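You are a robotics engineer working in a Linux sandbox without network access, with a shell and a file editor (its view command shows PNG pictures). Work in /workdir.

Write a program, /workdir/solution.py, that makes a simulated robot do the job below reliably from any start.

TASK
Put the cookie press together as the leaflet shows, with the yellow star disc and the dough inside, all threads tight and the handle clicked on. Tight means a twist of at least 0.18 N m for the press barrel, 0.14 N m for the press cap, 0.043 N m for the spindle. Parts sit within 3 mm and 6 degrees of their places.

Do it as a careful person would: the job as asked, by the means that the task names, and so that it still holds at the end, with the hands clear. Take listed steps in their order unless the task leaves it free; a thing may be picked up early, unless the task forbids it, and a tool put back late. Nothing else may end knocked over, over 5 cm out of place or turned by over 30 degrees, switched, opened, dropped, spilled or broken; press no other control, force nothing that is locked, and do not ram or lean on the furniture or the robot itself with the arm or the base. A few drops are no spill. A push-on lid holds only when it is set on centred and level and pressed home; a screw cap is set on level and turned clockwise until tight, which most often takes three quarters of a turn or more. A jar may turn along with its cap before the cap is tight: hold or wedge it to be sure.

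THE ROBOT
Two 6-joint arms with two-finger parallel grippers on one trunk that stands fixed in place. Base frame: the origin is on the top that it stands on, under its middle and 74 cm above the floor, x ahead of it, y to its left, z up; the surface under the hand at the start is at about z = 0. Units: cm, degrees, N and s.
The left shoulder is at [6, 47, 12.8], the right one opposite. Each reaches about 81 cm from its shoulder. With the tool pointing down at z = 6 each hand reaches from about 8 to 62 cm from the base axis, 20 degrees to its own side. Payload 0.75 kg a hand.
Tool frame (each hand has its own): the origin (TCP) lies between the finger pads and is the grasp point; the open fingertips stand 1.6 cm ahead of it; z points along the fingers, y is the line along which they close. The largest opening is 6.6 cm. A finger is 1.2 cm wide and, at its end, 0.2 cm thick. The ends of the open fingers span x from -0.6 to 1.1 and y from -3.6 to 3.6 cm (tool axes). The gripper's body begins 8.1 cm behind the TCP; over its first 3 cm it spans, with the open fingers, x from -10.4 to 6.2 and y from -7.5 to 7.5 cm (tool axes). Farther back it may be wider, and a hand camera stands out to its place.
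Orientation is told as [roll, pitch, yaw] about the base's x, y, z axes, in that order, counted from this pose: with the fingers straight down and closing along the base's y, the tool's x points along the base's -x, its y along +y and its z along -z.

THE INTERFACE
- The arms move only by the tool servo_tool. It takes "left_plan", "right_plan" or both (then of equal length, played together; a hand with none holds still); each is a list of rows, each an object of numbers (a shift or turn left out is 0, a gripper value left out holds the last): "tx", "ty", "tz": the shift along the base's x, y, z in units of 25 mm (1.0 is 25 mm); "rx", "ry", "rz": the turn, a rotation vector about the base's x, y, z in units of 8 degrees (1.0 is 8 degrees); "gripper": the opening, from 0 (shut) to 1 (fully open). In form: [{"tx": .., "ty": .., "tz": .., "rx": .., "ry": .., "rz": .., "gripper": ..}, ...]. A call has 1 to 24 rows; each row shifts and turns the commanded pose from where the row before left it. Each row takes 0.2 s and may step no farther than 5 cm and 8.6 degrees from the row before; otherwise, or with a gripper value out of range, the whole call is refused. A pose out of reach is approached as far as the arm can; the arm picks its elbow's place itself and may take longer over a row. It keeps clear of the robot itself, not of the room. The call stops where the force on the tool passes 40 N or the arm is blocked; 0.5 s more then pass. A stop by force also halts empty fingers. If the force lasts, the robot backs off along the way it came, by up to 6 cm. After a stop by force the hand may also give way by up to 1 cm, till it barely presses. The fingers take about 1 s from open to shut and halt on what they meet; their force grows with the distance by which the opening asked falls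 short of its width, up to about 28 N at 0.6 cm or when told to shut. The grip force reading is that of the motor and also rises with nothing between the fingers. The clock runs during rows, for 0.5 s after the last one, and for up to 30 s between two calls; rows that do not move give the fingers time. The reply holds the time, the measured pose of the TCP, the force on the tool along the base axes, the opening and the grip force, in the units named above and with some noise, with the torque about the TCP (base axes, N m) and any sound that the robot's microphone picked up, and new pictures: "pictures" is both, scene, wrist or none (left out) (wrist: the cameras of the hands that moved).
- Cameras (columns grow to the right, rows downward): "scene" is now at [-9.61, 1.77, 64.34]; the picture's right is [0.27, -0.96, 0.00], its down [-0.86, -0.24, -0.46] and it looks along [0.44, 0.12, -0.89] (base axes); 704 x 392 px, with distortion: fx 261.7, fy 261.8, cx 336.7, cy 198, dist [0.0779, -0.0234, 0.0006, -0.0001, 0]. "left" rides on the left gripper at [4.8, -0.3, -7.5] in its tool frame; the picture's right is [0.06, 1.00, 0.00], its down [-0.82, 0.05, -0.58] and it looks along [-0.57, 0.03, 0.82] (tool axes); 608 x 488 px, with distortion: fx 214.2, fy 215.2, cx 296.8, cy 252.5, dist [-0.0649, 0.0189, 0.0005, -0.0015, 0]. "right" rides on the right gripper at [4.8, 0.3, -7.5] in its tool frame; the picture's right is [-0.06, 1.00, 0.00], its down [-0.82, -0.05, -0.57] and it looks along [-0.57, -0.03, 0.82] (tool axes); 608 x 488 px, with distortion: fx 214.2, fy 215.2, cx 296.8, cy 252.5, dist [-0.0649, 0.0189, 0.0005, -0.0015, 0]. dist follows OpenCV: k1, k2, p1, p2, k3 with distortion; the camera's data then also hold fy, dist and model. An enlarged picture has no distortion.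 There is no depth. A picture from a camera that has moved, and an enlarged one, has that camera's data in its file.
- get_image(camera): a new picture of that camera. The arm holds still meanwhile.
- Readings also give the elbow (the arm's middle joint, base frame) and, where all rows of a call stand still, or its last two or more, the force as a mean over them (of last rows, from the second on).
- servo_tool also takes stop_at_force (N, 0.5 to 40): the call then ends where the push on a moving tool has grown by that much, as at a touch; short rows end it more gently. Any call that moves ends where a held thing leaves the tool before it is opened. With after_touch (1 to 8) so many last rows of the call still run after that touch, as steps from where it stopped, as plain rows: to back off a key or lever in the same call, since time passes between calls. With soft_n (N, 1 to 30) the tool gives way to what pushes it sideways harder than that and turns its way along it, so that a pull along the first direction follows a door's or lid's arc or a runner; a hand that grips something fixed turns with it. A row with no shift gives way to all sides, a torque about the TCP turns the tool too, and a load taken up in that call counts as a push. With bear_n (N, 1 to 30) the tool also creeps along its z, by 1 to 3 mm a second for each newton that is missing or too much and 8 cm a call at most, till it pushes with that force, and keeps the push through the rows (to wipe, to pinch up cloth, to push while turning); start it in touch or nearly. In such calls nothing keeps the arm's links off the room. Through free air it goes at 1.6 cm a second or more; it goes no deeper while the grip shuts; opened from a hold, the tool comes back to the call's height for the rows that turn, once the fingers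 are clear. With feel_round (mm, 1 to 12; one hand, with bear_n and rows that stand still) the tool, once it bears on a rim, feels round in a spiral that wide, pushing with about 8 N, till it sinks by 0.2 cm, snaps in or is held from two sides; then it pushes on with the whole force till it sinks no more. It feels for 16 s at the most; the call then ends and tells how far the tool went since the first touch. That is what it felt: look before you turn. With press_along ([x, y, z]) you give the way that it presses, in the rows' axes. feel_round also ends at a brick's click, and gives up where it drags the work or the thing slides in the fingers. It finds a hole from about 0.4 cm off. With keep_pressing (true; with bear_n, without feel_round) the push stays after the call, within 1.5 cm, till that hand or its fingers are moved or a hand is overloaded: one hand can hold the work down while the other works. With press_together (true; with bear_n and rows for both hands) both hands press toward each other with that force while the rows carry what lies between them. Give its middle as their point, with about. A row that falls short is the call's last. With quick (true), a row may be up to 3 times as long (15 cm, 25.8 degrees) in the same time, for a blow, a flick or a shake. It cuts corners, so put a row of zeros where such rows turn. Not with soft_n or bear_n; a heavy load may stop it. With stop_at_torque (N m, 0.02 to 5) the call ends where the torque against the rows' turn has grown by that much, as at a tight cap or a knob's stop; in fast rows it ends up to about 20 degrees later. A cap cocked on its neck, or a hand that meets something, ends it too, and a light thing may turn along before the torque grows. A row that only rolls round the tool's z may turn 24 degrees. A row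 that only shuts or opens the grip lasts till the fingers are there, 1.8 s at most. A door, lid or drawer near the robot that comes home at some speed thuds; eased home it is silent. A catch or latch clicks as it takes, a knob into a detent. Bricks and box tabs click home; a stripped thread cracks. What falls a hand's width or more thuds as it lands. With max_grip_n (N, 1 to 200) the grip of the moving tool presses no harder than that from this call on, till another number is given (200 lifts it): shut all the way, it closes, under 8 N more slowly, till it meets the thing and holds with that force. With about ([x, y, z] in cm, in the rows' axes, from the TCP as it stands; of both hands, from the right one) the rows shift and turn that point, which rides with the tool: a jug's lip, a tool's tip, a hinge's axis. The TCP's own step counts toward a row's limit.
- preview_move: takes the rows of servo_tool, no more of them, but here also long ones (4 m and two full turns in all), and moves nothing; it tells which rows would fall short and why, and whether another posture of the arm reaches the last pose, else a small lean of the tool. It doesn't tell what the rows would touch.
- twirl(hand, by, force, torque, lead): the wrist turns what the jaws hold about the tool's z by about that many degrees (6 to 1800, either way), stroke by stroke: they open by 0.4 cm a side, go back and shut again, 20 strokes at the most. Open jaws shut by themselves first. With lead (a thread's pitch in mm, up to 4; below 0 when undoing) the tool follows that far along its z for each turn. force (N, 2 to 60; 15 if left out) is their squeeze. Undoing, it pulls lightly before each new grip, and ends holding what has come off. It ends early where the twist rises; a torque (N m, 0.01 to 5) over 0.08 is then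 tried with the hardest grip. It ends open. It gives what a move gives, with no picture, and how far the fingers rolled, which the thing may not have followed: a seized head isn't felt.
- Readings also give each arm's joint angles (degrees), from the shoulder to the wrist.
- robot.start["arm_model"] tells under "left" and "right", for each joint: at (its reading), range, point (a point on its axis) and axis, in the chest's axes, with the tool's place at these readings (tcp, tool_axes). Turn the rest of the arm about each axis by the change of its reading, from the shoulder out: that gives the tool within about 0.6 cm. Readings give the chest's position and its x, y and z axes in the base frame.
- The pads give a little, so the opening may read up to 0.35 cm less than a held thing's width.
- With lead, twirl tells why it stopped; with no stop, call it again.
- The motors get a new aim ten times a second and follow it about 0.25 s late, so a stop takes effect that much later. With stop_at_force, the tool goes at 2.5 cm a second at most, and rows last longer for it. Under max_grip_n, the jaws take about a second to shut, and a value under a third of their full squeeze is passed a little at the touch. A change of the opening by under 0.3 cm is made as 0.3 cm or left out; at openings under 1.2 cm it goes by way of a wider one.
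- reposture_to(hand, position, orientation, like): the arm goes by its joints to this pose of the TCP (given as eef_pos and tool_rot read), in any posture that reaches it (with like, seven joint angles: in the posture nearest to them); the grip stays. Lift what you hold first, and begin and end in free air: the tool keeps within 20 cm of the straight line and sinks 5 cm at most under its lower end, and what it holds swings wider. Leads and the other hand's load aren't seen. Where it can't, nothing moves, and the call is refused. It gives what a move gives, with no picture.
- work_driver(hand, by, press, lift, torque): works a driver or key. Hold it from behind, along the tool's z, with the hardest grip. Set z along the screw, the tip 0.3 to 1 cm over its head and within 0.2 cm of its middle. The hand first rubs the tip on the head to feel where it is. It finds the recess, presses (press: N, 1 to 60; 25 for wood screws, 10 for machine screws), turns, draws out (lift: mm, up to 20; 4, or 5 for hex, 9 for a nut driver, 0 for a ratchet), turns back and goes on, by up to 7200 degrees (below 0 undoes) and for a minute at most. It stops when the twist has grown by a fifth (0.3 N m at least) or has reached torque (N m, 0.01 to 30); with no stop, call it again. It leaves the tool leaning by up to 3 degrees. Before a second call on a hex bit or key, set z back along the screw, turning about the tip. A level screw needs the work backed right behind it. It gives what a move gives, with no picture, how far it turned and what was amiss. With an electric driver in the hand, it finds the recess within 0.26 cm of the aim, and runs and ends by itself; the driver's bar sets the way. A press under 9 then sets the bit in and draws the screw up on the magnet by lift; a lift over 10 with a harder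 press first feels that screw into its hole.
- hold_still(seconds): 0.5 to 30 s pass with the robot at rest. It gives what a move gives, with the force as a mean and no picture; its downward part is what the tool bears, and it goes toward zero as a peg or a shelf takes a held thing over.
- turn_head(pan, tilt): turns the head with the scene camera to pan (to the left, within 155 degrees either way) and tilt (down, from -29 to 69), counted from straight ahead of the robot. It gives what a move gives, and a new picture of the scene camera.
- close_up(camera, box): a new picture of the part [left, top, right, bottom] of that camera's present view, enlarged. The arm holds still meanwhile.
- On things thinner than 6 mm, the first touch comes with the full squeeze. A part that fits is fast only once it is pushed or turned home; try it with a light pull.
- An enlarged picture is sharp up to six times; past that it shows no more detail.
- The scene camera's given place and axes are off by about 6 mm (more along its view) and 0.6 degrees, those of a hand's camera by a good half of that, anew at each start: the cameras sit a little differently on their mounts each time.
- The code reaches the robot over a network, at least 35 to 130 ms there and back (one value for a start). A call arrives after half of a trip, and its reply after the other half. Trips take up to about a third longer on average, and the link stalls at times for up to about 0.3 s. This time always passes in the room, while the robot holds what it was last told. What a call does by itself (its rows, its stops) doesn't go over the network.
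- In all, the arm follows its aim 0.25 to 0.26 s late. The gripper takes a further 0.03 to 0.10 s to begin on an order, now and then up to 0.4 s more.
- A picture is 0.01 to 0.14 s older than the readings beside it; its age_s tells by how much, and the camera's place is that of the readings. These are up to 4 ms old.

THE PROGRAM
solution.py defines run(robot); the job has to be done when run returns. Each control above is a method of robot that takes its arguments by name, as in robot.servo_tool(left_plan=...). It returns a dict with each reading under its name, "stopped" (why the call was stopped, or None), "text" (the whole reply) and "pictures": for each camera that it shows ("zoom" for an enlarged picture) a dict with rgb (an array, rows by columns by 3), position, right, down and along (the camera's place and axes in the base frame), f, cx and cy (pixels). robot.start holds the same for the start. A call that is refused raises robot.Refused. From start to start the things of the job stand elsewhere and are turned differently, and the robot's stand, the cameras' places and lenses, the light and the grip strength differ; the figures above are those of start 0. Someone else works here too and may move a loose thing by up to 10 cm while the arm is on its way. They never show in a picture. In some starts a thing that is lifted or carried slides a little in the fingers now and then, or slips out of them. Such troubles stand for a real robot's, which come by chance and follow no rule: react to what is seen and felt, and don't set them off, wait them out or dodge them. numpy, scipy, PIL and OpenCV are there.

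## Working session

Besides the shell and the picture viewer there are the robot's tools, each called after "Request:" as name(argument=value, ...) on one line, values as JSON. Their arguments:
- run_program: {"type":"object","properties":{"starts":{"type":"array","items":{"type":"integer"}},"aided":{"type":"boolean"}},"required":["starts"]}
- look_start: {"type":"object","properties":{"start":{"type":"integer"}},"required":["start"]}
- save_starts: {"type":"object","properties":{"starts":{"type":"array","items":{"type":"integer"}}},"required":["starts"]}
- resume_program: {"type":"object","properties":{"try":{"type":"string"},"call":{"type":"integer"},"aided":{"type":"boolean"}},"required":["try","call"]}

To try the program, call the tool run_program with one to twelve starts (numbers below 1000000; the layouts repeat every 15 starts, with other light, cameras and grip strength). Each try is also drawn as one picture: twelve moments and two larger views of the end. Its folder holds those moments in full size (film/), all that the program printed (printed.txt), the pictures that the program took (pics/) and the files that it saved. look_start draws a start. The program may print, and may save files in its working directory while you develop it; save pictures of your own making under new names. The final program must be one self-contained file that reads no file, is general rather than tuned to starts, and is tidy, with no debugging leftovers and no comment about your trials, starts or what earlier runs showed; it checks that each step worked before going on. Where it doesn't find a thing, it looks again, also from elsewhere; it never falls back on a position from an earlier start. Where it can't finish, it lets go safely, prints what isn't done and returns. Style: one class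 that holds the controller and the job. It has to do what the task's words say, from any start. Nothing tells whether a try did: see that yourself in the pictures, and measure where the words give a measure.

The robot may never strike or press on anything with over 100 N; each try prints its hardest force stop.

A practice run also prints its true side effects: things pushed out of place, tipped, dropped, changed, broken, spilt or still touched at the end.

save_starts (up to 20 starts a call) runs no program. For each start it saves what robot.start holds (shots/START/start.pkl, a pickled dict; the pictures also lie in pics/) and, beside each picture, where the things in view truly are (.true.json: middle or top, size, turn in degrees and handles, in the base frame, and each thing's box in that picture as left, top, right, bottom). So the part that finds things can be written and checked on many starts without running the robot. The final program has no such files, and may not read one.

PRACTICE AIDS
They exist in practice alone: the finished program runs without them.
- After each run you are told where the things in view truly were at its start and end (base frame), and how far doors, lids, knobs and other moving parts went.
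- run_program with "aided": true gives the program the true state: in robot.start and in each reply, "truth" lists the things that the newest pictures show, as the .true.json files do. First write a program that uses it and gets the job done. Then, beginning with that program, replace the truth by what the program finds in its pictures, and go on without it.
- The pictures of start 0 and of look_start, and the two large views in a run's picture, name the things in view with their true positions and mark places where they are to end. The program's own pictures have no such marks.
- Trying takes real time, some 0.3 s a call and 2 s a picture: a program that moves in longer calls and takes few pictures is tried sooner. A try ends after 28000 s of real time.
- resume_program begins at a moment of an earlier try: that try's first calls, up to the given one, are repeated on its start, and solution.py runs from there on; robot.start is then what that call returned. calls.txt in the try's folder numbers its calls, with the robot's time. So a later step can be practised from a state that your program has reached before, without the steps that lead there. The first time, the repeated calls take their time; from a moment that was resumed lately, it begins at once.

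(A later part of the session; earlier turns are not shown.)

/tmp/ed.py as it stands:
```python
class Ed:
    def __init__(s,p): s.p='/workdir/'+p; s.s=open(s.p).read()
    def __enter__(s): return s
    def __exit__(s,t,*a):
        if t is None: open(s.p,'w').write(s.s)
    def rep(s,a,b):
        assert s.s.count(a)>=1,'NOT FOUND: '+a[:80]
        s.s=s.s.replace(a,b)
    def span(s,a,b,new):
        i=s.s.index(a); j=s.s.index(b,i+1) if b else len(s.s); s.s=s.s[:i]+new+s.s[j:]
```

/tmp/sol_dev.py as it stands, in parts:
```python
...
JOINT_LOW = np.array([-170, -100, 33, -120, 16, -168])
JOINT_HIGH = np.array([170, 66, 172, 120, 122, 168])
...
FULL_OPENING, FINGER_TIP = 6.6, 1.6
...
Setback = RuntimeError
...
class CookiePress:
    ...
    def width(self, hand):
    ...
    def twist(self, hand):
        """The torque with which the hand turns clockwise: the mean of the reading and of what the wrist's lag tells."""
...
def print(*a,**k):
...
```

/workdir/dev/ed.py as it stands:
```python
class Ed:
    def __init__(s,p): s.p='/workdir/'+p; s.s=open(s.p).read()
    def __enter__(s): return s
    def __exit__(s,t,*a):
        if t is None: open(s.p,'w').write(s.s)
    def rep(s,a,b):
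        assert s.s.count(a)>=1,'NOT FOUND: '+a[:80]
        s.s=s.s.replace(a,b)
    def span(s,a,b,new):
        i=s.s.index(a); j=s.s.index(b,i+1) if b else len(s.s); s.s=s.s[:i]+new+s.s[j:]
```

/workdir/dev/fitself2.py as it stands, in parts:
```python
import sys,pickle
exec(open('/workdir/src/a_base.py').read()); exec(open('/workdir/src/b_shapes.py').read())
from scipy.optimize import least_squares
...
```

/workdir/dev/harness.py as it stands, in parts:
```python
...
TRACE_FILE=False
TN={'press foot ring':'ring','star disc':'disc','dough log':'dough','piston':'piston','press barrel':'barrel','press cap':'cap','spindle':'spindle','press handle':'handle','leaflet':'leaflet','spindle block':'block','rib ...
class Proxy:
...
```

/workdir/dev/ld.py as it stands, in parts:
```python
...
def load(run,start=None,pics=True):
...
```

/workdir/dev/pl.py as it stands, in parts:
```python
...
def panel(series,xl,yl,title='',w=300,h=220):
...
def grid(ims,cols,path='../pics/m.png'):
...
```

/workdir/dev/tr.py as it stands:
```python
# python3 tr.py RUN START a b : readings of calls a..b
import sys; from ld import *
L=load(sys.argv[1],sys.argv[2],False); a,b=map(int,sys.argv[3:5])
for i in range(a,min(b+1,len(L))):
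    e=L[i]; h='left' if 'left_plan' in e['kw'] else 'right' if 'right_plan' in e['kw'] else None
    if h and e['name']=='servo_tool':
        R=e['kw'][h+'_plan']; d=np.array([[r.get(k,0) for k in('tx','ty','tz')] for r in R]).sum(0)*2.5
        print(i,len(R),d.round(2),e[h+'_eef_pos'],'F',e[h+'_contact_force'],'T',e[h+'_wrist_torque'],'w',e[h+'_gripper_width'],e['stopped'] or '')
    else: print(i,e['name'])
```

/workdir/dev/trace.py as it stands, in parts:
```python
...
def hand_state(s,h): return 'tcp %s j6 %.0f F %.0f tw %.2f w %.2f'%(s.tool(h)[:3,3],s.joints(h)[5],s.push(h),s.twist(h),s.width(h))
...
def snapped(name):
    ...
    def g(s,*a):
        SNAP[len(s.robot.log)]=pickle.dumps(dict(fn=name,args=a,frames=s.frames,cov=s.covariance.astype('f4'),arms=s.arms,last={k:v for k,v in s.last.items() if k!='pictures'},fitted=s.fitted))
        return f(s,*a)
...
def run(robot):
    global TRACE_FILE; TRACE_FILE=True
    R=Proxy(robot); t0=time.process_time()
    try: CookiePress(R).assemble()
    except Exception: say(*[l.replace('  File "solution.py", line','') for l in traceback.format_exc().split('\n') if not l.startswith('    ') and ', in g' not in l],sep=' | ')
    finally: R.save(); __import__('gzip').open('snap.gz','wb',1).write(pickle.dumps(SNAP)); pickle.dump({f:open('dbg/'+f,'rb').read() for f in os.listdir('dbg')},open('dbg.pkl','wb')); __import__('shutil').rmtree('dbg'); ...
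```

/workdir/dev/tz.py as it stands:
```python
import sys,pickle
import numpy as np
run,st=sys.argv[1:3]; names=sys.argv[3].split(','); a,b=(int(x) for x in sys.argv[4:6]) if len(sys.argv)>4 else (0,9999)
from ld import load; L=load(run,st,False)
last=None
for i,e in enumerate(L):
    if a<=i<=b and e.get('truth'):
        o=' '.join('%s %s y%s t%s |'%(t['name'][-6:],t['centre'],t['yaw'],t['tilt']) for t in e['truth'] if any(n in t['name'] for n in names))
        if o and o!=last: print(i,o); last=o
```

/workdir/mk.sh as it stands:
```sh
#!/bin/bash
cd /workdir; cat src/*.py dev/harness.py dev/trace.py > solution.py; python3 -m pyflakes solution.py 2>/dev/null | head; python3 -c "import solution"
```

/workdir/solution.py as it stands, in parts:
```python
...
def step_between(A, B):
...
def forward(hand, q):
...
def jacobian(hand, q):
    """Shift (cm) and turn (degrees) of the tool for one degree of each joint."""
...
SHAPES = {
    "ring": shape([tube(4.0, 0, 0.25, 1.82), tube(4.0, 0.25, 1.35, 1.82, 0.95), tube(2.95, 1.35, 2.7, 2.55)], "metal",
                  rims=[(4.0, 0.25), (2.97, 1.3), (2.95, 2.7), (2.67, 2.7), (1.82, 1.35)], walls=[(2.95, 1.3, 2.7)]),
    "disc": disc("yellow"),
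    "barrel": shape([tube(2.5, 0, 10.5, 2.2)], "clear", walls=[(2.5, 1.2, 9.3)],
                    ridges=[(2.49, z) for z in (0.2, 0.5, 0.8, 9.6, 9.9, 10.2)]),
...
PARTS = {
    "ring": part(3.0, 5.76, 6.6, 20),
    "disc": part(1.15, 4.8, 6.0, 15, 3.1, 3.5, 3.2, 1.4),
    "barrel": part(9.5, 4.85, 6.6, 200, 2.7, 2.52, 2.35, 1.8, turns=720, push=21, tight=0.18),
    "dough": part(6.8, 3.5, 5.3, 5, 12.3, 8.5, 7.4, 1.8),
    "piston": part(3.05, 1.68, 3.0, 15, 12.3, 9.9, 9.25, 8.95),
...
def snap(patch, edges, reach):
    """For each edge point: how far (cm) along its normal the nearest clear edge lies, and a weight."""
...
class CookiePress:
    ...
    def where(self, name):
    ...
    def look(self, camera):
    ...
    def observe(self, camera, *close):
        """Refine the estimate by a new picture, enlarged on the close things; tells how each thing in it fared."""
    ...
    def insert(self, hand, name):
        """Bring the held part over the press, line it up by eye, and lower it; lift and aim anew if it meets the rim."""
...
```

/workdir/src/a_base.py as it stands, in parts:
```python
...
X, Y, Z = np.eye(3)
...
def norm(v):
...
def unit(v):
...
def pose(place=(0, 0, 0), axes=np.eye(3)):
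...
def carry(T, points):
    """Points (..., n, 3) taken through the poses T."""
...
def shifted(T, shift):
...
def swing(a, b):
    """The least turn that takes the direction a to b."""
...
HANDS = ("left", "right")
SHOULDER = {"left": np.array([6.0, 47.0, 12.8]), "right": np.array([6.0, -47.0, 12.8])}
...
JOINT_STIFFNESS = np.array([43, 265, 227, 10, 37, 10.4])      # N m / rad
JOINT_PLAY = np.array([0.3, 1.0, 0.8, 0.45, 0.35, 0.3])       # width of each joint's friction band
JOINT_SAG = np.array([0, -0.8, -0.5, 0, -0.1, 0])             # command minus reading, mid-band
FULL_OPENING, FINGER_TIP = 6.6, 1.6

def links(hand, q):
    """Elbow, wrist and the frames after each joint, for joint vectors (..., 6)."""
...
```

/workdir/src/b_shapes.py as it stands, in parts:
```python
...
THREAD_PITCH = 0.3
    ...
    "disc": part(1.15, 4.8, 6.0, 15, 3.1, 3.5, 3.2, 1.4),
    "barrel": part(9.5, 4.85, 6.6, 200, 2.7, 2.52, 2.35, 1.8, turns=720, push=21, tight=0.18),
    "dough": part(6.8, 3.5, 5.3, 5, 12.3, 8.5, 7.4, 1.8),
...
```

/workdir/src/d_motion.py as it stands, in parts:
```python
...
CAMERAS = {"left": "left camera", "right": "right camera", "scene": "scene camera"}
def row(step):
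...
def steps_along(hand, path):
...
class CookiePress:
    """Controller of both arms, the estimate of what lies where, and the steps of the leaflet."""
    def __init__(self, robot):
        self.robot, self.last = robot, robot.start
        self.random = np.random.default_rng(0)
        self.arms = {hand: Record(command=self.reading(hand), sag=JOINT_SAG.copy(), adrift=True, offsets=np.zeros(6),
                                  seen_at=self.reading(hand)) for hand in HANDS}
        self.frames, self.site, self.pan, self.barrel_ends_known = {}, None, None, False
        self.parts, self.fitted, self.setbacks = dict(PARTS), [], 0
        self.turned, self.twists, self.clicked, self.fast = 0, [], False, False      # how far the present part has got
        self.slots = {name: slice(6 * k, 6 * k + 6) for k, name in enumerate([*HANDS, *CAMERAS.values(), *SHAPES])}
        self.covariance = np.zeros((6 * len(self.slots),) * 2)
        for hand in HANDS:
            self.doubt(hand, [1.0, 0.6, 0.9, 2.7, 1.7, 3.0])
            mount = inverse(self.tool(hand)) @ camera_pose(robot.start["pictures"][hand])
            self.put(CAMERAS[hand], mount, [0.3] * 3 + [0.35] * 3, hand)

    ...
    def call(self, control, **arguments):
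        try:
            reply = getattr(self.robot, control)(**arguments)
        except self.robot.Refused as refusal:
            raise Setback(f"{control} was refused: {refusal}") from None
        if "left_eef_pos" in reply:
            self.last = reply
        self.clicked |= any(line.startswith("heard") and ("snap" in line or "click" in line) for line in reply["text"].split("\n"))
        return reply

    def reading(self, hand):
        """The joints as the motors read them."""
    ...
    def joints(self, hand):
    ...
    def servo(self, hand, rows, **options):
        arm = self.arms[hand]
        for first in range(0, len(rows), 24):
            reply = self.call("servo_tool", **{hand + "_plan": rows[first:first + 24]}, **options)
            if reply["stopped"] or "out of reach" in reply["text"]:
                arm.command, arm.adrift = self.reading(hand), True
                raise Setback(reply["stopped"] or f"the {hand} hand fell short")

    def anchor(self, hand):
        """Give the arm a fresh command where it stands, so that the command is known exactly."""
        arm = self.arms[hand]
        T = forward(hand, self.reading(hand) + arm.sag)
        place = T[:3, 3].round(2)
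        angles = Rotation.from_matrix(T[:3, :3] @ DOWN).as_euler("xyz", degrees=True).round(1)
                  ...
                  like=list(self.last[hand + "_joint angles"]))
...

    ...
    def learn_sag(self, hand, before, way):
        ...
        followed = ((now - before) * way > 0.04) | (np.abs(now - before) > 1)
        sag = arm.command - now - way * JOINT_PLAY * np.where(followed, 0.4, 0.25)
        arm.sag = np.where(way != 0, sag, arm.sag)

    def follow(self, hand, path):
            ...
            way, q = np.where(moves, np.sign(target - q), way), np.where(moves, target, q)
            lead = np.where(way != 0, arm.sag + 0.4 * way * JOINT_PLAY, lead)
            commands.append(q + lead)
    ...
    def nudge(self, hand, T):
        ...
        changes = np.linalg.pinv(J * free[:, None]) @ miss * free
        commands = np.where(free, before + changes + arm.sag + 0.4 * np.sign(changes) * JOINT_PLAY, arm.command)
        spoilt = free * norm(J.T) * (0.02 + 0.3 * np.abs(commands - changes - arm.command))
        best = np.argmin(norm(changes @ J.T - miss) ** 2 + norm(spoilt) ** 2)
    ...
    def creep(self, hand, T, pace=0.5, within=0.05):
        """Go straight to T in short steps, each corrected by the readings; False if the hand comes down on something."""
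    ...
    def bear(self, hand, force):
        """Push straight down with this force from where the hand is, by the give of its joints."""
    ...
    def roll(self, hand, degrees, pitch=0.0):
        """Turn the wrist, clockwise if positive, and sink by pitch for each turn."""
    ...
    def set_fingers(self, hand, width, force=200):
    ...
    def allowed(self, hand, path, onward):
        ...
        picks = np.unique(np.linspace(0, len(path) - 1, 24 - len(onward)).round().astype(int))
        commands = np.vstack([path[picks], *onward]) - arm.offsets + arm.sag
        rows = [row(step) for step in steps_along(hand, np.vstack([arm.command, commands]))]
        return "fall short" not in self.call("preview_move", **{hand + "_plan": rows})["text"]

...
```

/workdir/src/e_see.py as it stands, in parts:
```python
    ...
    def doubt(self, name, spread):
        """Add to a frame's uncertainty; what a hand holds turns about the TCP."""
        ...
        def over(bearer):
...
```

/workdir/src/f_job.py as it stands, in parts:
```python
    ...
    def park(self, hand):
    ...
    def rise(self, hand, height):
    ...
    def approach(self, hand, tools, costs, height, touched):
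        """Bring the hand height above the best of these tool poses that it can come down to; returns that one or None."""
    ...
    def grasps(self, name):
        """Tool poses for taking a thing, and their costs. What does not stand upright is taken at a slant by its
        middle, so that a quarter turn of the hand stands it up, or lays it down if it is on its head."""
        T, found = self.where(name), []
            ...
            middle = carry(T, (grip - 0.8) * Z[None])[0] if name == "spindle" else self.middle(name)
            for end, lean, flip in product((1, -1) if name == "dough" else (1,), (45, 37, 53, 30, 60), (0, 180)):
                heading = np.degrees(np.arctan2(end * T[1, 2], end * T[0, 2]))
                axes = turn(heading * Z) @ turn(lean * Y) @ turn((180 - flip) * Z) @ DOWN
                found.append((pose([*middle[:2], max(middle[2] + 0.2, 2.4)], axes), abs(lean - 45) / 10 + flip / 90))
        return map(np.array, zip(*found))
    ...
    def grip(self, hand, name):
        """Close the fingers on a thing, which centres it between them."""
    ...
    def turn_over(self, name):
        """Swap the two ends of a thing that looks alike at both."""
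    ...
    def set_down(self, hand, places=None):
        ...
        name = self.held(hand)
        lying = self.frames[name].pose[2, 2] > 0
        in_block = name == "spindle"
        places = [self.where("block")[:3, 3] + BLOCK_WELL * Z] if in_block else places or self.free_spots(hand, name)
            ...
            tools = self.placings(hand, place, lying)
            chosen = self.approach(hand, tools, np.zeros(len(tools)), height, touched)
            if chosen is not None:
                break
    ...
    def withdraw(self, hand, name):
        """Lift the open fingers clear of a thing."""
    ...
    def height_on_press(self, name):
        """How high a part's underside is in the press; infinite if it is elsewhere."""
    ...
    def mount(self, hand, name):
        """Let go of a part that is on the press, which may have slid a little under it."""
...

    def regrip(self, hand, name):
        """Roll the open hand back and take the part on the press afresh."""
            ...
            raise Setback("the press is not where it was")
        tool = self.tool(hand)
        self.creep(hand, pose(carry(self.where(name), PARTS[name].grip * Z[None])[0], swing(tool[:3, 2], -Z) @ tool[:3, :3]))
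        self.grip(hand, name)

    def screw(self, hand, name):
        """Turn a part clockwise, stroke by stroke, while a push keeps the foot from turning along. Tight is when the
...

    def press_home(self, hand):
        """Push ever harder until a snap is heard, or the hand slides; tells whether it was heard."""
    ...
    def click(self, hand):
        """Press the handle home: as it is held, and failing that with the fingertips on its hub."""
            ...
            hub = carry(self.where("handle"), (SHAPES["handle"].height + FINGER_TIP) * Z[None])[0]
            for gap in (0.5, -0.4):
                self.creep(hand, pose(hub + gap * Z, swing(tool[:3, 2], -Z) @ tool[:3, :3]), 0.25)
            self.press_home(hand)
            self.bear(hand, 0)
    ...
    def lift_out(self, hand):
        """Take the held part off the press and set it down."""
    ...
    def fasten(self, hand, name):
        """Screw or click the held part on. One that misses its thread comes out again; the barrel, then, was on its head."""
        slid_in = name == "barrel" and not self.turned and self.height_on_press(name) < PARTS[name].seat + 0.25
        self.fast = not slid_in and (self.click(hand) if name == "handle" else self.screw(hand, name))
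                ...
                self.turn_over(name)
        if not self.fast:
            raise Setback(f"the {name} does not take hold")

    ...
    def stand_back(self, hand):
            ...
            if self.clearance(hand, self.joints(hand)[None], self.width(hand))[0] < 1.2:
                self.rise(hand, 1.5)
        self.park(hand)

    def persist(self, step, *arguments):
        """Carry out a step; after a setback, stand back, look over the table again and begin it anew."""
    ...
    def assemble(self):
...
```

View /workdir/pics/m.png

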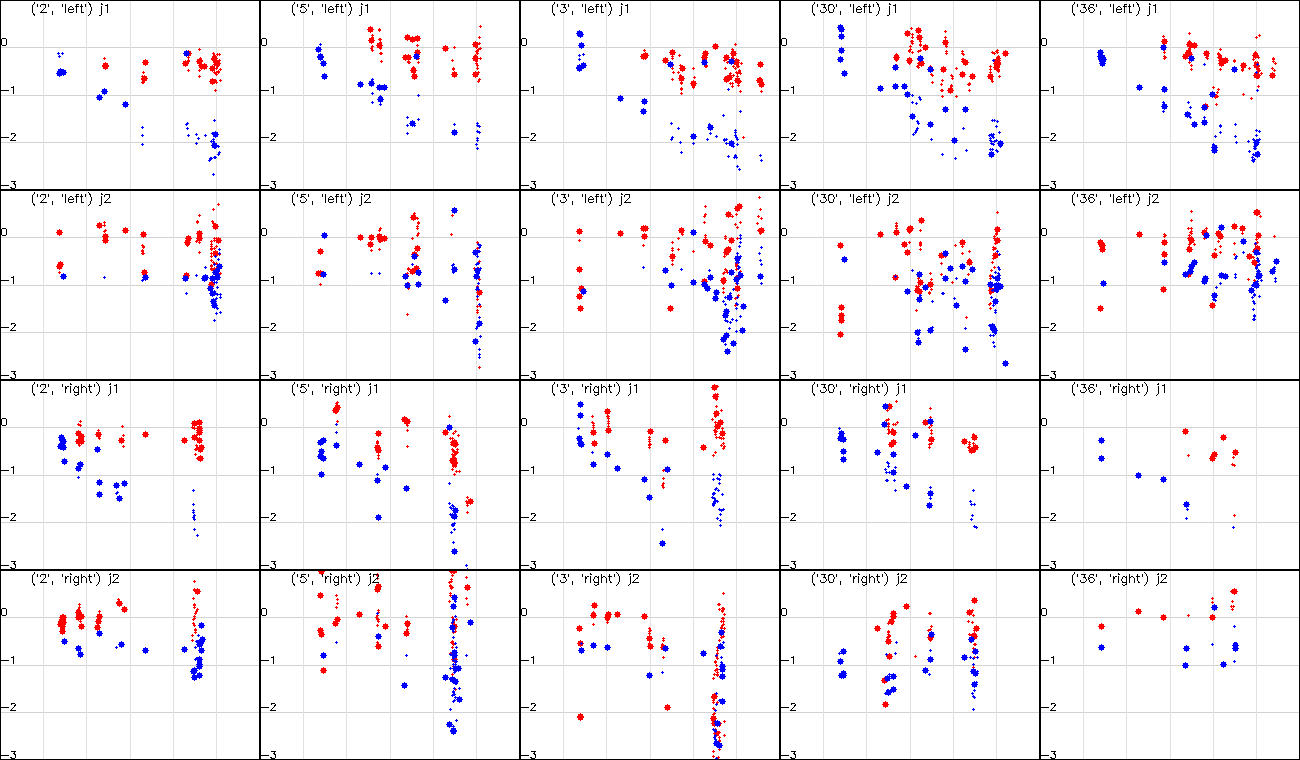

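```bash
cd /workdir/dev && cat > g3.py <<'E'
import sys; sys.path.insert(0,'..')
from ld import *
import solution as S, pickle
out={}
for run,st in (('042','2'),('042','5'),('043','3'),('044','30'),('044','31'),('044','34'),('044','36')):
    L=load(run,st,False)
    for h in ('left','right'):
        D=[];p=None; anch=0
        for i,e in enumerate(L):
            if e['name']=='reposture_to' and e['kw']['hand']==h: anch=i
            if 'joint' in e and e['joint'][0]==h:
                _,c,r,s,held=e['joint']
                J=S.jacobian(h,r); tau=-(np.degrees(J[:3]).T/100@e[h+'_contact_force']+J[3:].T@e[h+'_wrist_torque'])
                if p is not None: D.append(np.r_[i,c,r,p[0],p[1],e[h+'_contact_force'][2],len(e['kw'][h+'_plan']),tau,anch])
                p=c,r
        out[st,h]=np.array(D)
pickle.dump(out,open('fr.pkl','wb'))
E
python3 g3.py; cat > g5.py <<'E'
import sys; sys.path.insert(0,'..')
import solution as S, pickle, numpy as np
from pl import *
out=pickle.load(open('fr.pkl','rb')); ims=[]
for k in(('3','left'),('3','right'),('30','left'),('5','right')):
    D=out[k]; c,r=D[:,1:7],D[:,7:13]; lag=np.degrees(D[:,27:33]/S.JOINT_STIFFNESS)
    d=r+lag-c
    st=S.step_between(S.forward(k[1],c),S.forward(k[1],r+lag))
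    n=np.arange(len(D))
    ims.append(panel([(n,d[:,j],col,None) for j,col in((1,(0,0,255)),(2,(0,160,0)),(4,(255,0,0)))],(0,len(D)),(-3,3),'%s sh el wp'%(k,),650,200))
    ims.append(panel([(n,d[:,j],col,None) for j,col in((0,(0,0,255)),(3,(0,160,0)),(5,(255,0,0)))],(0,len(D)),(-3,3),'%s wa fr wr'%(k,),650,200))
grid(ims,2)
E
python3 g5.py
```

```text
(no output)
```

View /workdir/pics/m.png

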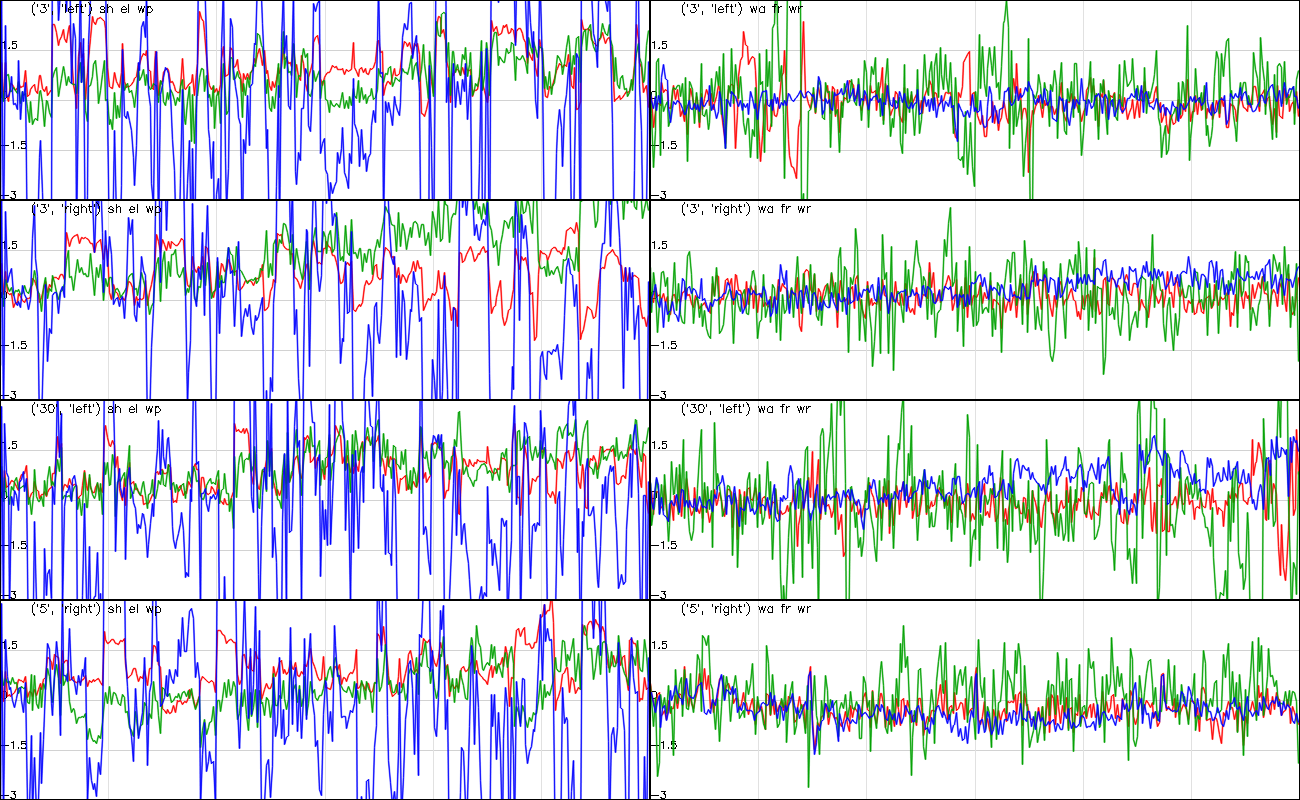

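```bash
cd /workdir/dev && cat > ry.py <<'E'
# relative yaws of the threads with twist and push, for rolling calls
import sys; sys.path.insert(0,'..')
from ld import *
L=load(sys.argv[1],sys.argv[2],False); T={}; last=None
names=['press foot ring','press barrel','press cap','spindle']; pr=None
for i,e in enumerate(L):
    for t in e.get('truth') or []: T[t['name']]=t
    if 'joint' in e:
        h,c,r,s,held=e['joint']
        if held in('barrel','cap','spindle') and pr is not None and 4<r[5]-pr[5]<70 and abs(r-pr)[:5].max()<4:
            y=[T[n]['yaw'] for n in names]; rel=[int(y[0])]+[int((b-a)%360) for a,b in zip(y,y[1:])][:('barrel','cap','spindle').index(held)+1]
            line='%d %s F%.0f rd %.2f lag %.2f z%.2f %s'%(i,held[0],e[h+'_contact_force'][2],e[h+'_wrist_torque'][2],np.radians(c[5]-r[5])*10.4,e[h+'_eef_pos'][2],rel)
            if last and len(last[1])==len(rel) and (last[1][-1]-rel[-1])%360<0.8*(r[5]-pr[5]):
                if not last[2]: print('>',last[0])
                print(' ',line); last=(line,rel,True)
            else: last=(line,rel,False)
        pr=r
E
python3 ry.py 043 3; echo; python3 ry.py 042 5
```

```text
> 332 b F23 rd 0.10 lag 0.09 z11.42 [106, 180]
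  333 b F22 rd 0.25 lag 0.35 z11.09 [99, 158]
  334 b F16 rd 0.26 lag 0.29 z10.38 [77, 158]
> 730 c F15 rd 0.07 lag 0.10 z14.81 [110, 158, 251]
  746 c F22 rd 0.07 lag 0.08 z14.78 [112, 159, 236]
> 749 c F19 rd 0.07 lag 0.09 z14.66 [112, 159, 139]
  750 c F20 rd 0.23 lag 0.32 z14.66 [112, 155, 118]
  751 c F22 rd 0.33 lag 0.40 z14.65 [95, 152, 111]
> 879 s F0 rd 0.01 lag 0.05 z21.96 [62, 151, 111, 246]
  880 s F-8 rd 0.01 lag -0.00 z21.95 [27, 151, 111, 214]
  881 s F4 rd 0.08 lag 0.04 z21.95 [-12, 151, 112, 186]
  882 s F8 rd 0.05 lag -0.00 z21.93 [-53, 151, 111, 162]
> 899 s F6 rd 0.01 lag 0.00 z22.13 [-58, 152, 111, 52]
  900 s F0 rd 0.00 lag -0.07 z22.12 [-78, 152, 111, 5]
  901 s F0 rd -0.01 lag -0.05 z22.04 [-94, 151, 111, 315]
> 947 s F8 rd 0.07 lag 0.03 z21.71 [-112, 151, 111, 298]
  948 s F5 rd 0.04 lag -0.04 z21.64 [-115, 151, 111, 289]
  964 s F14 rd 0.05 lag -0.10 z21.54 [-125, 151, 111, 289]
  965 s F4 rd 0.14 lag 0.06 z21.39 [-144, 151, 112, 288]
  966 s F4 rd 0.13 lag 0.03 z21.33 [-172, 152, 111, 288]

> 415 b F20 rd 0.05 lag 0.08 z11.30 [153, 132]
  416 b F17 rd 0.26 lag 0.35 z10.87 [142, 120]
  417 b F13 rd 0.26 lag 0.34 z10.31 [113, 119]
> 685 c F19 rd 0.00 lag 0.13 z14.78 [111, 119, 67]
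  698 c F19 rd 0.04 lag 0.13 z14.86 [112, 119, 61]
> 705 c F20 rd 0.12 lag 0.34 z14.62 [111, 117, 193]
  706 c F20 rd 0.30 lag 0.50 z14.57 [100, 115, 177]
> 848 s F6 rd 0.14 lag 0.20 z21.38 [89, 115, 177, 178]
  849 s F5 rd 0.11 lag 0.27 z21.28 [73, 115, 177, 177]
```

```bash
cd /workdir/dev && cat > p1.py <<'E'
from ed import Ed
with Ed('src/a_base.py') as e:
    e.rep('''JOINT_PLAY = np.array([0.3, 1.0, 0.8, 0.45, 0.35, 0.3])       # width of each joint's friction band
JOINT_SAG = np.array([0, -0.8, -0.5, 0, -0.1, 0])             # command minus reading, mid-band
''','''JOINT_PLAY = np.array([0.3, 0.8, 1.0, 0.45, 0.35, 0.3])       # width of each joint's friction band
JOINT_SAG = np.array([0, -0.54, -0.45, 0, -0.1, 0])           # command minus reading, mid-band
JOINT_LIFT = np.array([0, 0.02, 0, 0, 0, 0])                  # how both grow with each cm of reach beyond 22
''')
with Ed('src/d_motion.py') as e:
    e.rep('''    def anchor(self, hand):
        """Give the arm a fresh command where it stands, so that the command is known exactly."""
        arm = self.arms[hand]
        T = forward(hand, self.reading(hand) + arm.sag)
''','''    def lead(self, hand, q, way=0):
        """How far the command has to lie ahead of joints q to move each one way (1 or -1), or to leave it at ease (0)."""
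        reach = norm((links(hand, q)[1] - SHOULDER[hand])[..., :2])[..., None]
        return self.arms[hand].sag + 0.4 * way * JOINT_PLAY + (way - 1) * (reach - 22) * JOINT_LIFT

    def anchor(self, hand):
        """Give the arm a fresh command where it stands, so that the command is known exactly."""
        arm = self.arms[hand]
        arm.sag = JOINT_SAG
        T = forward(hand, self.reading(hand) + self.lead(hand, self.reading(hand)))
''')
    e.rep('sag=JOINT_SAG.copy()','sag=JOINT_SAG')
    e.rep('''        sag = arm.command - now - way * JOINT_PLAY * np.where(followed, 0.4, 0.25)
        arm.sag = np.where(way != 0, sag, arm.sag)
''','''        arm.sag = arm.sag + np.abs(way) * (arm.command - now - self.lead(hand, now, way)) + 0.15 * way * JOINT_PLAY * ~followed
''')
    e.rep('lead = np.where(way != 0, arm.sag + 0.4 * way * JOINT_PLAY, lead)','lead = np.where(way != 0, self.lead(hand, q, way), lead)')
    e.rep('before + changes + arm.sag + 0.4 * np.sign(changes) * JOINT_PLAY, arm.command)','before + changes + self.lead(hand, before, np.sign(changes)), arm.command)')
    e.rep('(0.02 + 0.3 * np.abs(commands - changes - arm.command))','(0.02 + 0.03 * np.abs(changes) + 0.2 * np.abs(commands - changes - arm.command))')
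    e.rep('''        arm = self.arms[hand]
        torques = np.degrees(jacobian(hand, self.joints(hand))[2]) / 100 * -force
        goal = np.r_[(self.reading(hand) + arm.sag + np.degrees(torques / JOINT_STIFFNESS))[:5], arm.command[5]]
''','''        arm, q = self.arms[hand], self.reading(hand)
        torques = np.degrees(jacobian(hand, q)[2]) / 100 * -force
        give = 0.8 * np.degrees(torques / JOINT_STIFFNESS)          # the push unloads the gears, so their friction falls
        goal = np.r_[(q + give + self.lead(hand, q, np.clip(give / 0.3, -1, 1)))[:5], arm.command[5]]
''')
    e.rep('''        commands = np.vstack([path[picks], *onward]) - arm.offsets + arm.sag
        rows = [row(step) for step in steps_along(hand, np.vstack([arm.command, commands]))]
''','''        q = np.vstack([path[picks], *onward]) - arm.offsets
        rows = [row(step) for step in steps_along(hand, np.vstack([arm.command, q + self.lead(hand, q)]))]
''')
with Ed('src/f_job.py') as e:
    e.rep('''                self.rise(hand, 1.5)
        self.park(hand)
''','''                self.rise(hand, 1.5)
        self.park(hand)
        self.anchor(hand)
''')
    e.rep('''        middle, so that a quarter turn of the hand stands it up, or lays it down if it is on its head."""''',
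'''        middle, so that a quarter turn of the hand stands it up, or lays it down if it is on its head; where it lies
        the wrong way for that, it is taken from above and laid down anew."""''')
    e.rep('(45, 37, 53, 30, 60), (0, 180)):','(45, 37, 53, 0), (0, 180)):')
    e.rep('abs(lean - 45) / 10 + flip / 90))','abs(lean - 45) / 8 + flip / 90))')
    e.rep('''        lying = self.frames[name].pose[2, 2] > 0
''','''        lying = self.frames[name].pose[2, 2] > -0.3
''')
    e.rep('''            chosen = self.approach(hand, tools, np.zeros(len(tools)), height, touched)
''','''            lengthwise = np.abs((tools @ self.frames[name].pose)[:, :3, 2] @ unit(place - SHOULDER[hand]))
            chosen = self.approach(hand, tools, 8 * lengthwise * lying, height, touched)
''')
with Ed('dev/trace.py') as e:
    e.rep("fitted=s.fitted))","fitted=s.fitted,rest={k:v for k,v in vars(s).items() if k not in('robot','last','frames','covariance','arms','fitted')}))")
    e.rep('''    try: CookiePress(R).assemble()
''','''    try:
        if 'RESUME' in globals():
            S=pickle.load(__import__('gzip').open('/workdir/runs/%s/snap.gz'%RESUME[0])); d=pickle.loads(S[RESUME[1]+1])
            s=CookiePress.__new__(CookiePress); s.robot,s.last=R,R.start; s.random=np.random.default_rng(0)
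            s.site,s.pan,s.barrel_ends_known,s.parts,s.setbacks,s.turned,s.twists,s.clicked,s.fast=None,0,True,dict(PARTS),0,0,[],False,False
            s.slots={name: slice(6 * k, 6 * k + 6) for k, name in enumerate([*HANDS, *CAMERAS.values(), *SHAPES])}
            vars(s).update(d.get('rest',{})); s.frames,s.covariance,s.arms,s.fitted=d['frames'],d['cov'].astype(float),d['arms'],d['fitted']
            experiment(s)
        else: CookiePress(R).assemble()
''')
E
python3 p1.py; cd ..; cat > mkx.sh <<'E'
#!/bin/bash
cd /workdir; cat src/*.py dev/harness.py dev/trace.py dev/exp.py > solution.py; python3 -m pyflakes solution.py 2>/dev/null | head; python3 -c "import solution"
E
chmod +x mkx.sh; cat > dev/exp.py <<'E'
RESUME=('044_start30',439)
def experiment(s):
    h='left'; s.anchor(h)
    s.observe(h,'ring','barrel')
    s.withdraw(h,'ring')
    s.set_fingers(h,0)
    s.observe(h,'ring','barrel')
    tool=s.tool(h); axes=swing(tool[:3,2],-Z)@tool[:3,:3]
    for z in (12.8,9.5,4.5):
        print(s.creep(h,pose(carry(s.where('barrel'),z*Z[None])[0],axes)),hand_state(s,h))
        s.look(h)
    s.call('close_up',camera='scene',box=[280,130,420,290])
    for f in (15,22,28):
        s.bear(h,f)
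        for k in range(3): s.roll(h,25)
    s.bear(h,0)
    s.roll(h,-8)
    for k in range(3): s.creep(h,shifted(s.tool(h),Z)); print(hand_state(s,h))
    s.withdraw(h,'ring')
E
./mkx.sh; sed -n 437,443p runs/044_start30/calls.txt | cut -c1-100
```

```text
437 471.2 s servo_tool
438 476.8 s servo_tool
439 480.7 s servo_tool
440 480.8 s get_image
441 481.0 s close_up
442 481.2 s close_up
443 482.6 s servo_tool
```

Request:
resume_program(try="044_start30", call=439, aided=true)

```text
start 30: the program ran to its end; ended at 550 s after 74 calls; force stops 0; side effects: none; picture: runs/045_start30/film.png
truly, at the start (base frame, cm): press foot ring middle [16.3, 6.3, 1.4], turned -105.0 degrees; star disc middle [-0.5, 21.3, 2.4], turned -69.0 degrees; dough log middle [11.2, 30.2, 3.6], turned -85.0 degrees; piston middle [19.3, -5.3, 1.4], turned -88.0 degrees; press barrel middle [19.2, 19.3, 2.5], turned -171.0 degrees; press cap middle [4.5, -26.0, 1.3], turned -122.0 degrees; spindle middle [18.4, -12.6, 5.8], turned -94.0 degrees; press handle middle [30.5, -0.5, 1.2], turned -127.0 degrees; leaflet middle [47.1, -15.8, 13.3], turned -90.0 degrees; dough saucer middle [20.5, 33.0, 0.4], turned -90.0 degrees; flower disc middle [-0.6, 29.1, 2.4], turned -89.0 degrees; spindle block middle [18.4, -12.6, 1.8], turned -94.0 degrees
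truly, at the end (base frame, cm): press foot ring middle [11.3, -1.0, 1.4], turned -170.0 degrees; star disc middle [11.2, -1.0, 1.6], turned -107.0 degrees; dough log middle [11.2, 30.2, 3.6], turned -85.0 degrees; piston middle [27.8, -20.2, 1.4], turned -107.0 degrees; press barrel middle [11.3, -1.0, 7.0], turned -139.0 degrees; press cap middle [4.5, -26.0, 1.3], turned -122.0 degrees; spindle middle [18.4, -12.6, 5.8], turned -94.0 degrees; press handle middle [30.5, -0.5, 1.2], turned -127.0 degrees; spindle block middle [18.4, -12.6, 1.8], turned -94.0 degrees; ribbon disc middle [-0.3, 13.5, 2.4], turned -49.0 degrees; disc board middle [-0.5, 21.3, 1.1], turned -89.0 degrees; flower disc middle [-0.6, 29.1, 2.4], turned -89.0 degrees; dough saucer middle [20.5, 33.0, 0.4], turned -90.0 degrees; leaflet middle [47.1, -15.8, 13.3], turned -90.0 degrees
cpu 2 calls 75
```

```bash
cd /workdir; cut -c1-150 runs/045_start30/trace.txt; cd dev; python3 tz.py 045 30 ring,barrel;  python3 tr.py 045 30 30 52 | cut -c1-110
```

```text
#4 observe(left,ring,barrel)  blo+ han+ dou+ rin+ bar+ | ring err [ 0.06  0.13 -0.07] tilt 0.0/0 | barrel err [ 0.05  0.12 -0.06] tilt 0.1/0 
#10 observe(left,ring,barrel)  blo+ han+ rin+ bar+ | ring err [ 0.05  0.14 -0.07] tilt 0.0/0 | barrel err [ 0.04  0.13 -0.06] tilt 0.1/0 
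True tcp [11.81 -1.25 14.66] j6 -159 F 2 tw 0.01 w 0.00
True tcp [11.88 -1.23 11.23] j6 -160 F -2 tw -0.02 w 0.00
#32 creep(left) False miss [-0.06  0.13 -4.06  3.99  0.24] tcp [11.9  -1.33 10.34] j6 -159 F 14 tw 0.01 w 0.00 
False tcp [11.9  -1.33 10.34] j6 -159 F 14 tw 0.01 w 0.00
#35 bear(left,15) tcp [11.9  -1.33 10.33] j6 -159 F 20 tw 0.01 w 0.00 
#36 roll(left,25) tcp [11.49 -1.21 10.29] j6 -136 F 24 tw 0.32 w 0.00 
#37 roll(left,25) tcp [11.45 -1.13 10.29] j6 -111 F 21 tw 0.25 w 0.00 
#38 roll(left,25) tcp [11.65 -1.13 10.28] j6 -86 F 20 tw 0.36 w 0.00 
#39 bear(left,22) tcp [11.65 -1.13 10.27] j6 -86 F 25 tw 0.31 w 0.00 
#40 roll(left,25) tcp [11.6  -1.04 10.24] j6 -62 F 24 tw 0.46 w 0.00 
#41 roll(left,25) tcp [11.65 -1.   10.2 ] j6 -36 F 25 tw 0.41 w 0.00 
#42 roll(left,25) tcp [11.5 -1.  10.2] j6 -12 F 26 tw 0.53 w 0.00 
#43 bear(left,28) tcp [11.48 -1.   10.2 ] j6 -11 F 32 tw 0.41 w 0.00 
#44 roll(left,25) tcp [11.03 -0.87 10.2 ] j6 12 F 34 tw 0.63 w 0.00 
#45 roll(left,25) tcp [11.16 -0.81 10.19] j6 38 F 28 tw 0.43 w 0.00 
#46 roll(left,25) tcp [11.23 -0.81 10.21] j6 63 F 27 tw 0.53 w 0.00 
#47 bear(left,0) tcp [11.2  -0.92 10.22] j6 65 F 4 tw 0.12 w 0.00 
#48 roll(left,-8) tcp [11.22 -0.89 10.25] j6 59 F -2 tw -0.09 w 0.00 
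#56 creep(left) True miss [-0.06  0.14  0.02  1.53  0.34] tcp [11.27 -1.01 11.22] j6 58 F -2 tw 0.05 w 0.00 
tcp [11.27 -1.01 11.22] j6 58 F -2 tw 0.05 w 0.00
#64 creep(left) True miss [ 0.17  0.15 -0.13  1.82 -0.32] tcp [11.1  -1.13 12.35] j6 58 F 1 tw 0.02 w 0.00 
tcp [11.1  -1.13 12.35] j6 58 F 1 tw 0.02 w 0.00
#72 creep(left) True miss [ 0.11 -0.12  0.17  1.62 -0.09] tcp [10.99 -0.97 13.17] j6 58 F 0 tw 0.00 w 0.00 
tcp [10.99 -0.97 13.17] j6 58 F 0 tw 0.00 w 0.00
0 t ring [11.8, -1.4, 1.4] y23.0 t0 | barrel [11.8, -1.4, 7.1] y62.0 t0 |
30 t ring [11.8, -1.3, 1.4] y23.0 t0 | barrel [11.8, -1.3, 7.1] y62.0 t0 |
32 t ring [11.8, -1.3, 1.4] y23.0 t0 | barrel [11.7, -1.3, 7.1] y62.0 t0 |
34 t ring [11.7, -1.3, 1.4] y23.0 t0 | barrel [11.7, -1.3, 7.1] y62.0 t0 |
35 t ring [11.8, -1.3, 1.4] y23.0 t0 | barrel [11.7, -1.3, 7.1] y62.0 t0 |
36 t ring [11.4, -1.2, 1.4] y4.0 t0 | barrel [11.4, -1.2, 7.0] y40.0 t0 |
37 t ring [11.3, -1.1, 1.4] y-18.0 t0 | barrel [11.3, -1.1, 7.0] y17.0 t0 |
38 t ring [11.5, -1.1, 1.4] y-40.0 t0 | barrel [11.5, -1.1, 7.0] y-5.0 t0 |
40 t ring [11.4, -0.9, 1.4] y-62.0 t0 | barrel [11.4, -0.9, 7.0] y-27.0 t0 |
41 t ring [11.5, -0.9, 1.4] y-84.0 t0 | barrel [11.5, -0.9, 7.0] y-49.0 t0 |
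42 t ring [11.3, -0.9, 1.4] y-105.0 t0 | barrel [11.3, -0.9, 7.0] y-71.0 t0 |
43 t ring [11.3, -0.9, 1.4] y-105.0 t0 | barrel [11.3, -0.9, 7.0] y-72.0 t0 |
44 t ring [10.9, -0.7, 1.4] y-127.0 t0 | barrel [10.9, -0.7, 7.0] y-95.0 t0 |
45 t ring [11.1, -0.7, 1.4] y-151.0 t0 | barrel [11.1, -0.7, 7.0] y-119.0 t0 |
46 t ring [11.1, -0.7, 1.4] y-174.0 t0 | barrel [11.1, -0.7, 7.0] y-143.0 t0 |
47 t ring [11.1, -0.8, 1.4] y-177.0 t0 | barrel [11.1, -0.8, 7.0] y-146.0 t0 |
48 t ring [11.1, -0.8, 1.4] y-170.0 t0 | barrel [11.1, -0.8, 7.0] y-139.0 t0 |
50 t ring [11.2, -0.9, 1.9] y-170.0 t1 | barrel [11.2, -0.8, 7.6] y-138.0 t1 |
51 t ring [11.2, -0.7, 2.1] y-170.0 t0 | barrel [11.1, -0.7, 7.8] y-139.0 t0 |
52 t ring [11.3, -1.0, 1.4] y-170.0 t0 | barrel [11.3, -1.0, 7.0] y-139.0 t0 |
30 1 [ 0.   -0.01 -0.55] [11.56, -1.55, 10.27] F [2.3, -16.4, 1.4] T [0.31, 0.08, 0.02] w 0.0 
31 1 [-0.15  0.05 -0.65] [11.55, -1.64, 10.24] F [2.5, -15.9, 6.5] T [0.4, -0.08, -0.05] w 0.0 
32 1 [-0.07  0.29 -1.81] [11.53, -1.62, 10.2] F [0.5, 5.1, 14.4] T [0.16, -0.08, 0.01] w 0.0 
33 get_image
34 close_up
35 4 [ 0.09  0.29 -0.44] [11.53, -1.62, 10.19] F [1.0, -3.9, 19.9] T [0.1, 0.14, -0.03] w 0.0 
36 4 [0. 0. 0.] [11.12, -1.5, 10.15] F [-0.7, -6.4, 23.6] T [0.46, 0.06, 0.3] w 0.0 
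37 4 [ 0. -0. -0.] [11.08, -1.42, 10.15] F [-1.5, -1.4, 21.4] T [0.24, -0.06, 0.21] w 0.0 
38 4 [0. 0. 0.] [11.28, -1.42, 10.14] F [-1.0, 2.0, 20.2] T [0.11, 0.07, 0.33] w 0.0 
39 4 [-0.26  0.51 -0.76] [11.28, -1.42, 10.13] F [0.7, -9.9, 25.3] T [0.26, 0.1, 0.29] w 0.0 
40 4 [0. 0. 0.] [11.23, -1.33, 10.1] F [-0.8, 3.4, 24.5] T [-0.28, -0.04, 0.43] w 0.0 
41 4 [0. 0. 0.] [11.28, -1.29, 10.06] F [-1.2, -1.3, 25.2] T [-0.19, 0.06, 0.4] w 0.0 
42 4 [0. 0. 0.] [11.13, -1.29, 10.06] F [-1.8, -1.4, 25.5] T [-0.07, 0.29, 0.48] w 0.0 
43 4 [-0.15  0.4  -0.67] [11.11, -1.29, 10.06] F [0.0, -9.7, 31.7] T [0.33, 0.2, 0.4] w 0.0 
44 4 [0. 0. 0.] [10.66, -1.16, 10.06] F [-0.3, -8.1, 33.7] T [0.17, 0.38, 0.57] w 0.0 
45 4 [ 0. -0.  0.] [10.79, -1.1, 10.05] F [-2.1, 5.6, 28.3] T [-0.23, 0.1, 0.39] w 0.0 
46 4 [ 0.  0. -0.] [10.86, -1.1, 10.07] F [-1.9, 7.1, 26.8] T [-0.17, 0.15, 0.49] w 0.0 
47 7 [-0.22 -1.28  3.78] [10.83, -1.21, 10.08] F [0.9, -3.2, 4.2] T [0.38, 0.3, 0.13] w 0.0 
48 1 [0. 0. 0.] [10.85, -1.18, 10.11] F [-1.2, 9.6, -2.0] T [-0.14, -0.12, -0.06] w 0.0 
49 1 [-0.01  0.05  0.97] [10.85, -1.18, 10.11] F [0.3, -5.3, -4.0] T [-0.28, -0.16, -0.08] w 0.0 
50 1 [-0.01  0.06  0.75] [10.89, -1.14, 10.64] F [1.0, -14.1, -3.3] T [0.0, 0.14, 0.02] w 0.0 
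51 1 [-0.03 -0.16  0.69] [10.83, -1.02, 10.89] F [-0.2, -1.6, -7.9] T [-0.26, -0.14, 0.0] w 0.0 
52 1 [ 0.01 -0.14  0.24] [10.86, -1.28, 11.62] F [0.1, 2.1, -5.7] T [-0.23, -0.11, -0.03] w 0.0 
```

```bash
cd /workdir/dev && cat > p2.py <<'E'
from ed import Ed
with Ed('src/b_shapes.py') as e:
    e.rep('turns=720, push=21, tight=0.18','turns=720, push=18, tight=0.18')
with Ed('src/f_job.py') as e:
    e.span('    def regrip(self, hand, name):','    def press_home(self, hand):','''    def over(self, hand, name, height):
        """The tool pose nearest to the present one that points straight down at a height on a part's axis."""
        axes = self.tool(hand)[:3, :3]
        return pose(carry(self.where(name), height * Z[None])[0], swing(axes[:, 2], -Z) @ axes)

    def roll_back(self, hand, name):
        self.roll(hand, JOINT_LOW[5] + 8 - self.joints(hand)[5])
        found = self.observe(hand, "ring", name)
        if not (found["ring"] or found[name]):
            raise Setback("the press is not where it was")

    def regrip(self, hand, name):
        """Let go of the part on the press, roll the hand back and take the part afresh."""
        self.mount(hand, name)
        self.rise(hand, 0.8)
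        self.roll_back(hand, name)
        self.creep(hand, self.over(hand, name, PARTS[name].grip))
        self.grip(hand, name)

    def plug(self, hand, name):
        """Set the tapering fingers into the barrel's mouth, where they can push and twist without sliding."""
        self.unplug(hand)
        self.withdraw(hand, name)
        self.set_fingers(hand, 1.6)
        self.roll_back(hand, name)
        self.creep(hand, self.over(hand, name, SHAPES[name].height + 1), 1, within=0.1)
        if self.creep(hand, self.over(hand, name, SHAPES[name].height - 3), 0.3):
            raise Setback(f"the fingers do not meet the {name}")
        self.bear(hand, PARTS[name].push)

    def unplug(self, hand):
        if self.width(hand) < 2:
            self.bear(hand, 0)
            self.set_fingers(hand, 0)
            self.doubt("ring", [0.4, 0.4, 0, 0, 0, 0])

    def screw(self, hand, name, wanted, regrip):
        """Turn a part clockwise, stroke by stroke, while a push keeps the foot from turning along, until the twist
        exceeds that of the running thread by what is wanted; tells whether it got there."""
        part, twists = PARTS[name], []
        while True:
            self.bear(hand, part.push * np.interp(self.turned - part.turns, [-part.turns, -400, 150, 550], [0.5, 1, 1, 1.45]))
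            while (stroke := min(JOINT_HIGH[5] - 4 - self.joints(hand)[5], 66 if self.turned < part.turns - 130 else 33)) > 10:
                self.roll(hand, stroke, THREAD_PITCH)
                self.turned += stroke
                twists.append(self.twist(hand))
                self.twists.append(twists[-1])
                if len(twists) > 1 and len(self.twists) > 5 and np.mean(twists[-2:]) - np.percentile(self.twists, 20) > wanted:
                    return True
            if self.turned > part.turns + 800:
                return False
            regrip(hand, name)

''')
    e.rep('''            tool = self.tool(hand)
            hub = carry(self.where("handle"), (SHAPES["handle"].height + FINGER_TIP) * Z[None])[0]
            for gap in (0.5, -0.4):
                self.creep(hand, pose(hub + gap * Z, swing(tool[:3, 2], -Z) @ tool[:3, :3]), 0.25)
''','''            for gap in (0.5, -0.4):
                self.creep(hand, self.over(hand, "handle", SHAPES["handle"].height + FINGER_TIP + gap), 0.25)
''')
    e.span('        slid_in = name == "barrel"','        if not self.fast:\n            raise Setback(f"the {name} does not take hold")','''        tight = 1.25 * PARTS[name].tight + 0.015
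        if name == "handle":
            self.fast = self.click(hand)
        elif name != "barrel":
            self.fast = self.screw(hand, name, tight, self.regrip)
        elif ((self.turned or self.height_on_press(name) > PARTS[name].seat + 0.25)
              and self.screw(hand, name, tight / 2, self.regrip)):
            self.mount(hand, name)
            self.plug(hand, name)
            self.fast = self.screw(hand, name, tight, self.plug)
            self.unplug(hand)
        if not self.fast and self.held(hand) and name != "handle":
            self.turned = 0
            self.lift_out(hand)
            if name == "barrel":
                self.turn_over(name)
''')
E
python3 p2.py; cat ed.py; cd ..; ./mk.sh; grep -n "def fasten" -A26 src/f_job.py
```

```text
class Ed:
    def __init__(s,p): s.p='/workdir/'+p; s.s=open(s.p).read()
    def __enter__(s): return s
    def __exit__(s,t,*a):
        if t is None: open(s.p,'w').write(s.s)
    def rep(s,a,b):
        assert s.s.count(a)>=1,'NOT FOUND: '+a[:80]
        s.s=s.s.replace(a,b)
    def span(s,a,b,new):
        i=s.s.index(a); j=s.s.index(b,i+1) if b else len(s.s); s.s=s.s[:i]+new+s.s[j:]
427:    def fasten(self, hand, name):
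428-        """Screw or click the held part on. One that misses its thread comes out again; the barrel, then, was on its head."""
429-        tight = 1.25 * PARTS[name].tight + 0.015
430-        if name == "handle":
431-            self.fast = self.click(hand)
432-        elif name != "barrel":
433-            self.fast = self.screw(hand, name, tight, self.regrip)
434-        elif ((self.turned or self.height_on_press(name) > PARTS[name].seat + 0.25)
435-              and self.screw(hand, name, tight / 2, self.regrip)):
436-            self.mount(hand, name)
437-            self.plug(hand, name)
438-            self.fast = self.screw(hand, name, tight, self.plug)
439-            self.unplug(hand)
440-        if not self.fast and self.held(hand) and name != "handle":
441-            self.turned = 0
442-            self.lift_out(hand)
443-            if name == "barrel":
444-                self.turn_over(name)
445-        if not self.fast:
446-            raise Setback(f"the {name} does not take hold")
447-
448-    def fit_part(self, name):
449-        """One step of the leaflet; it goes on where an earlier attempt has left the part."""
450-        part = PARTS[name]
451-        if self.rides_on(name, "ring"):
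452-            hand = None if self.fast else self.reach(name)
453-        else:
```

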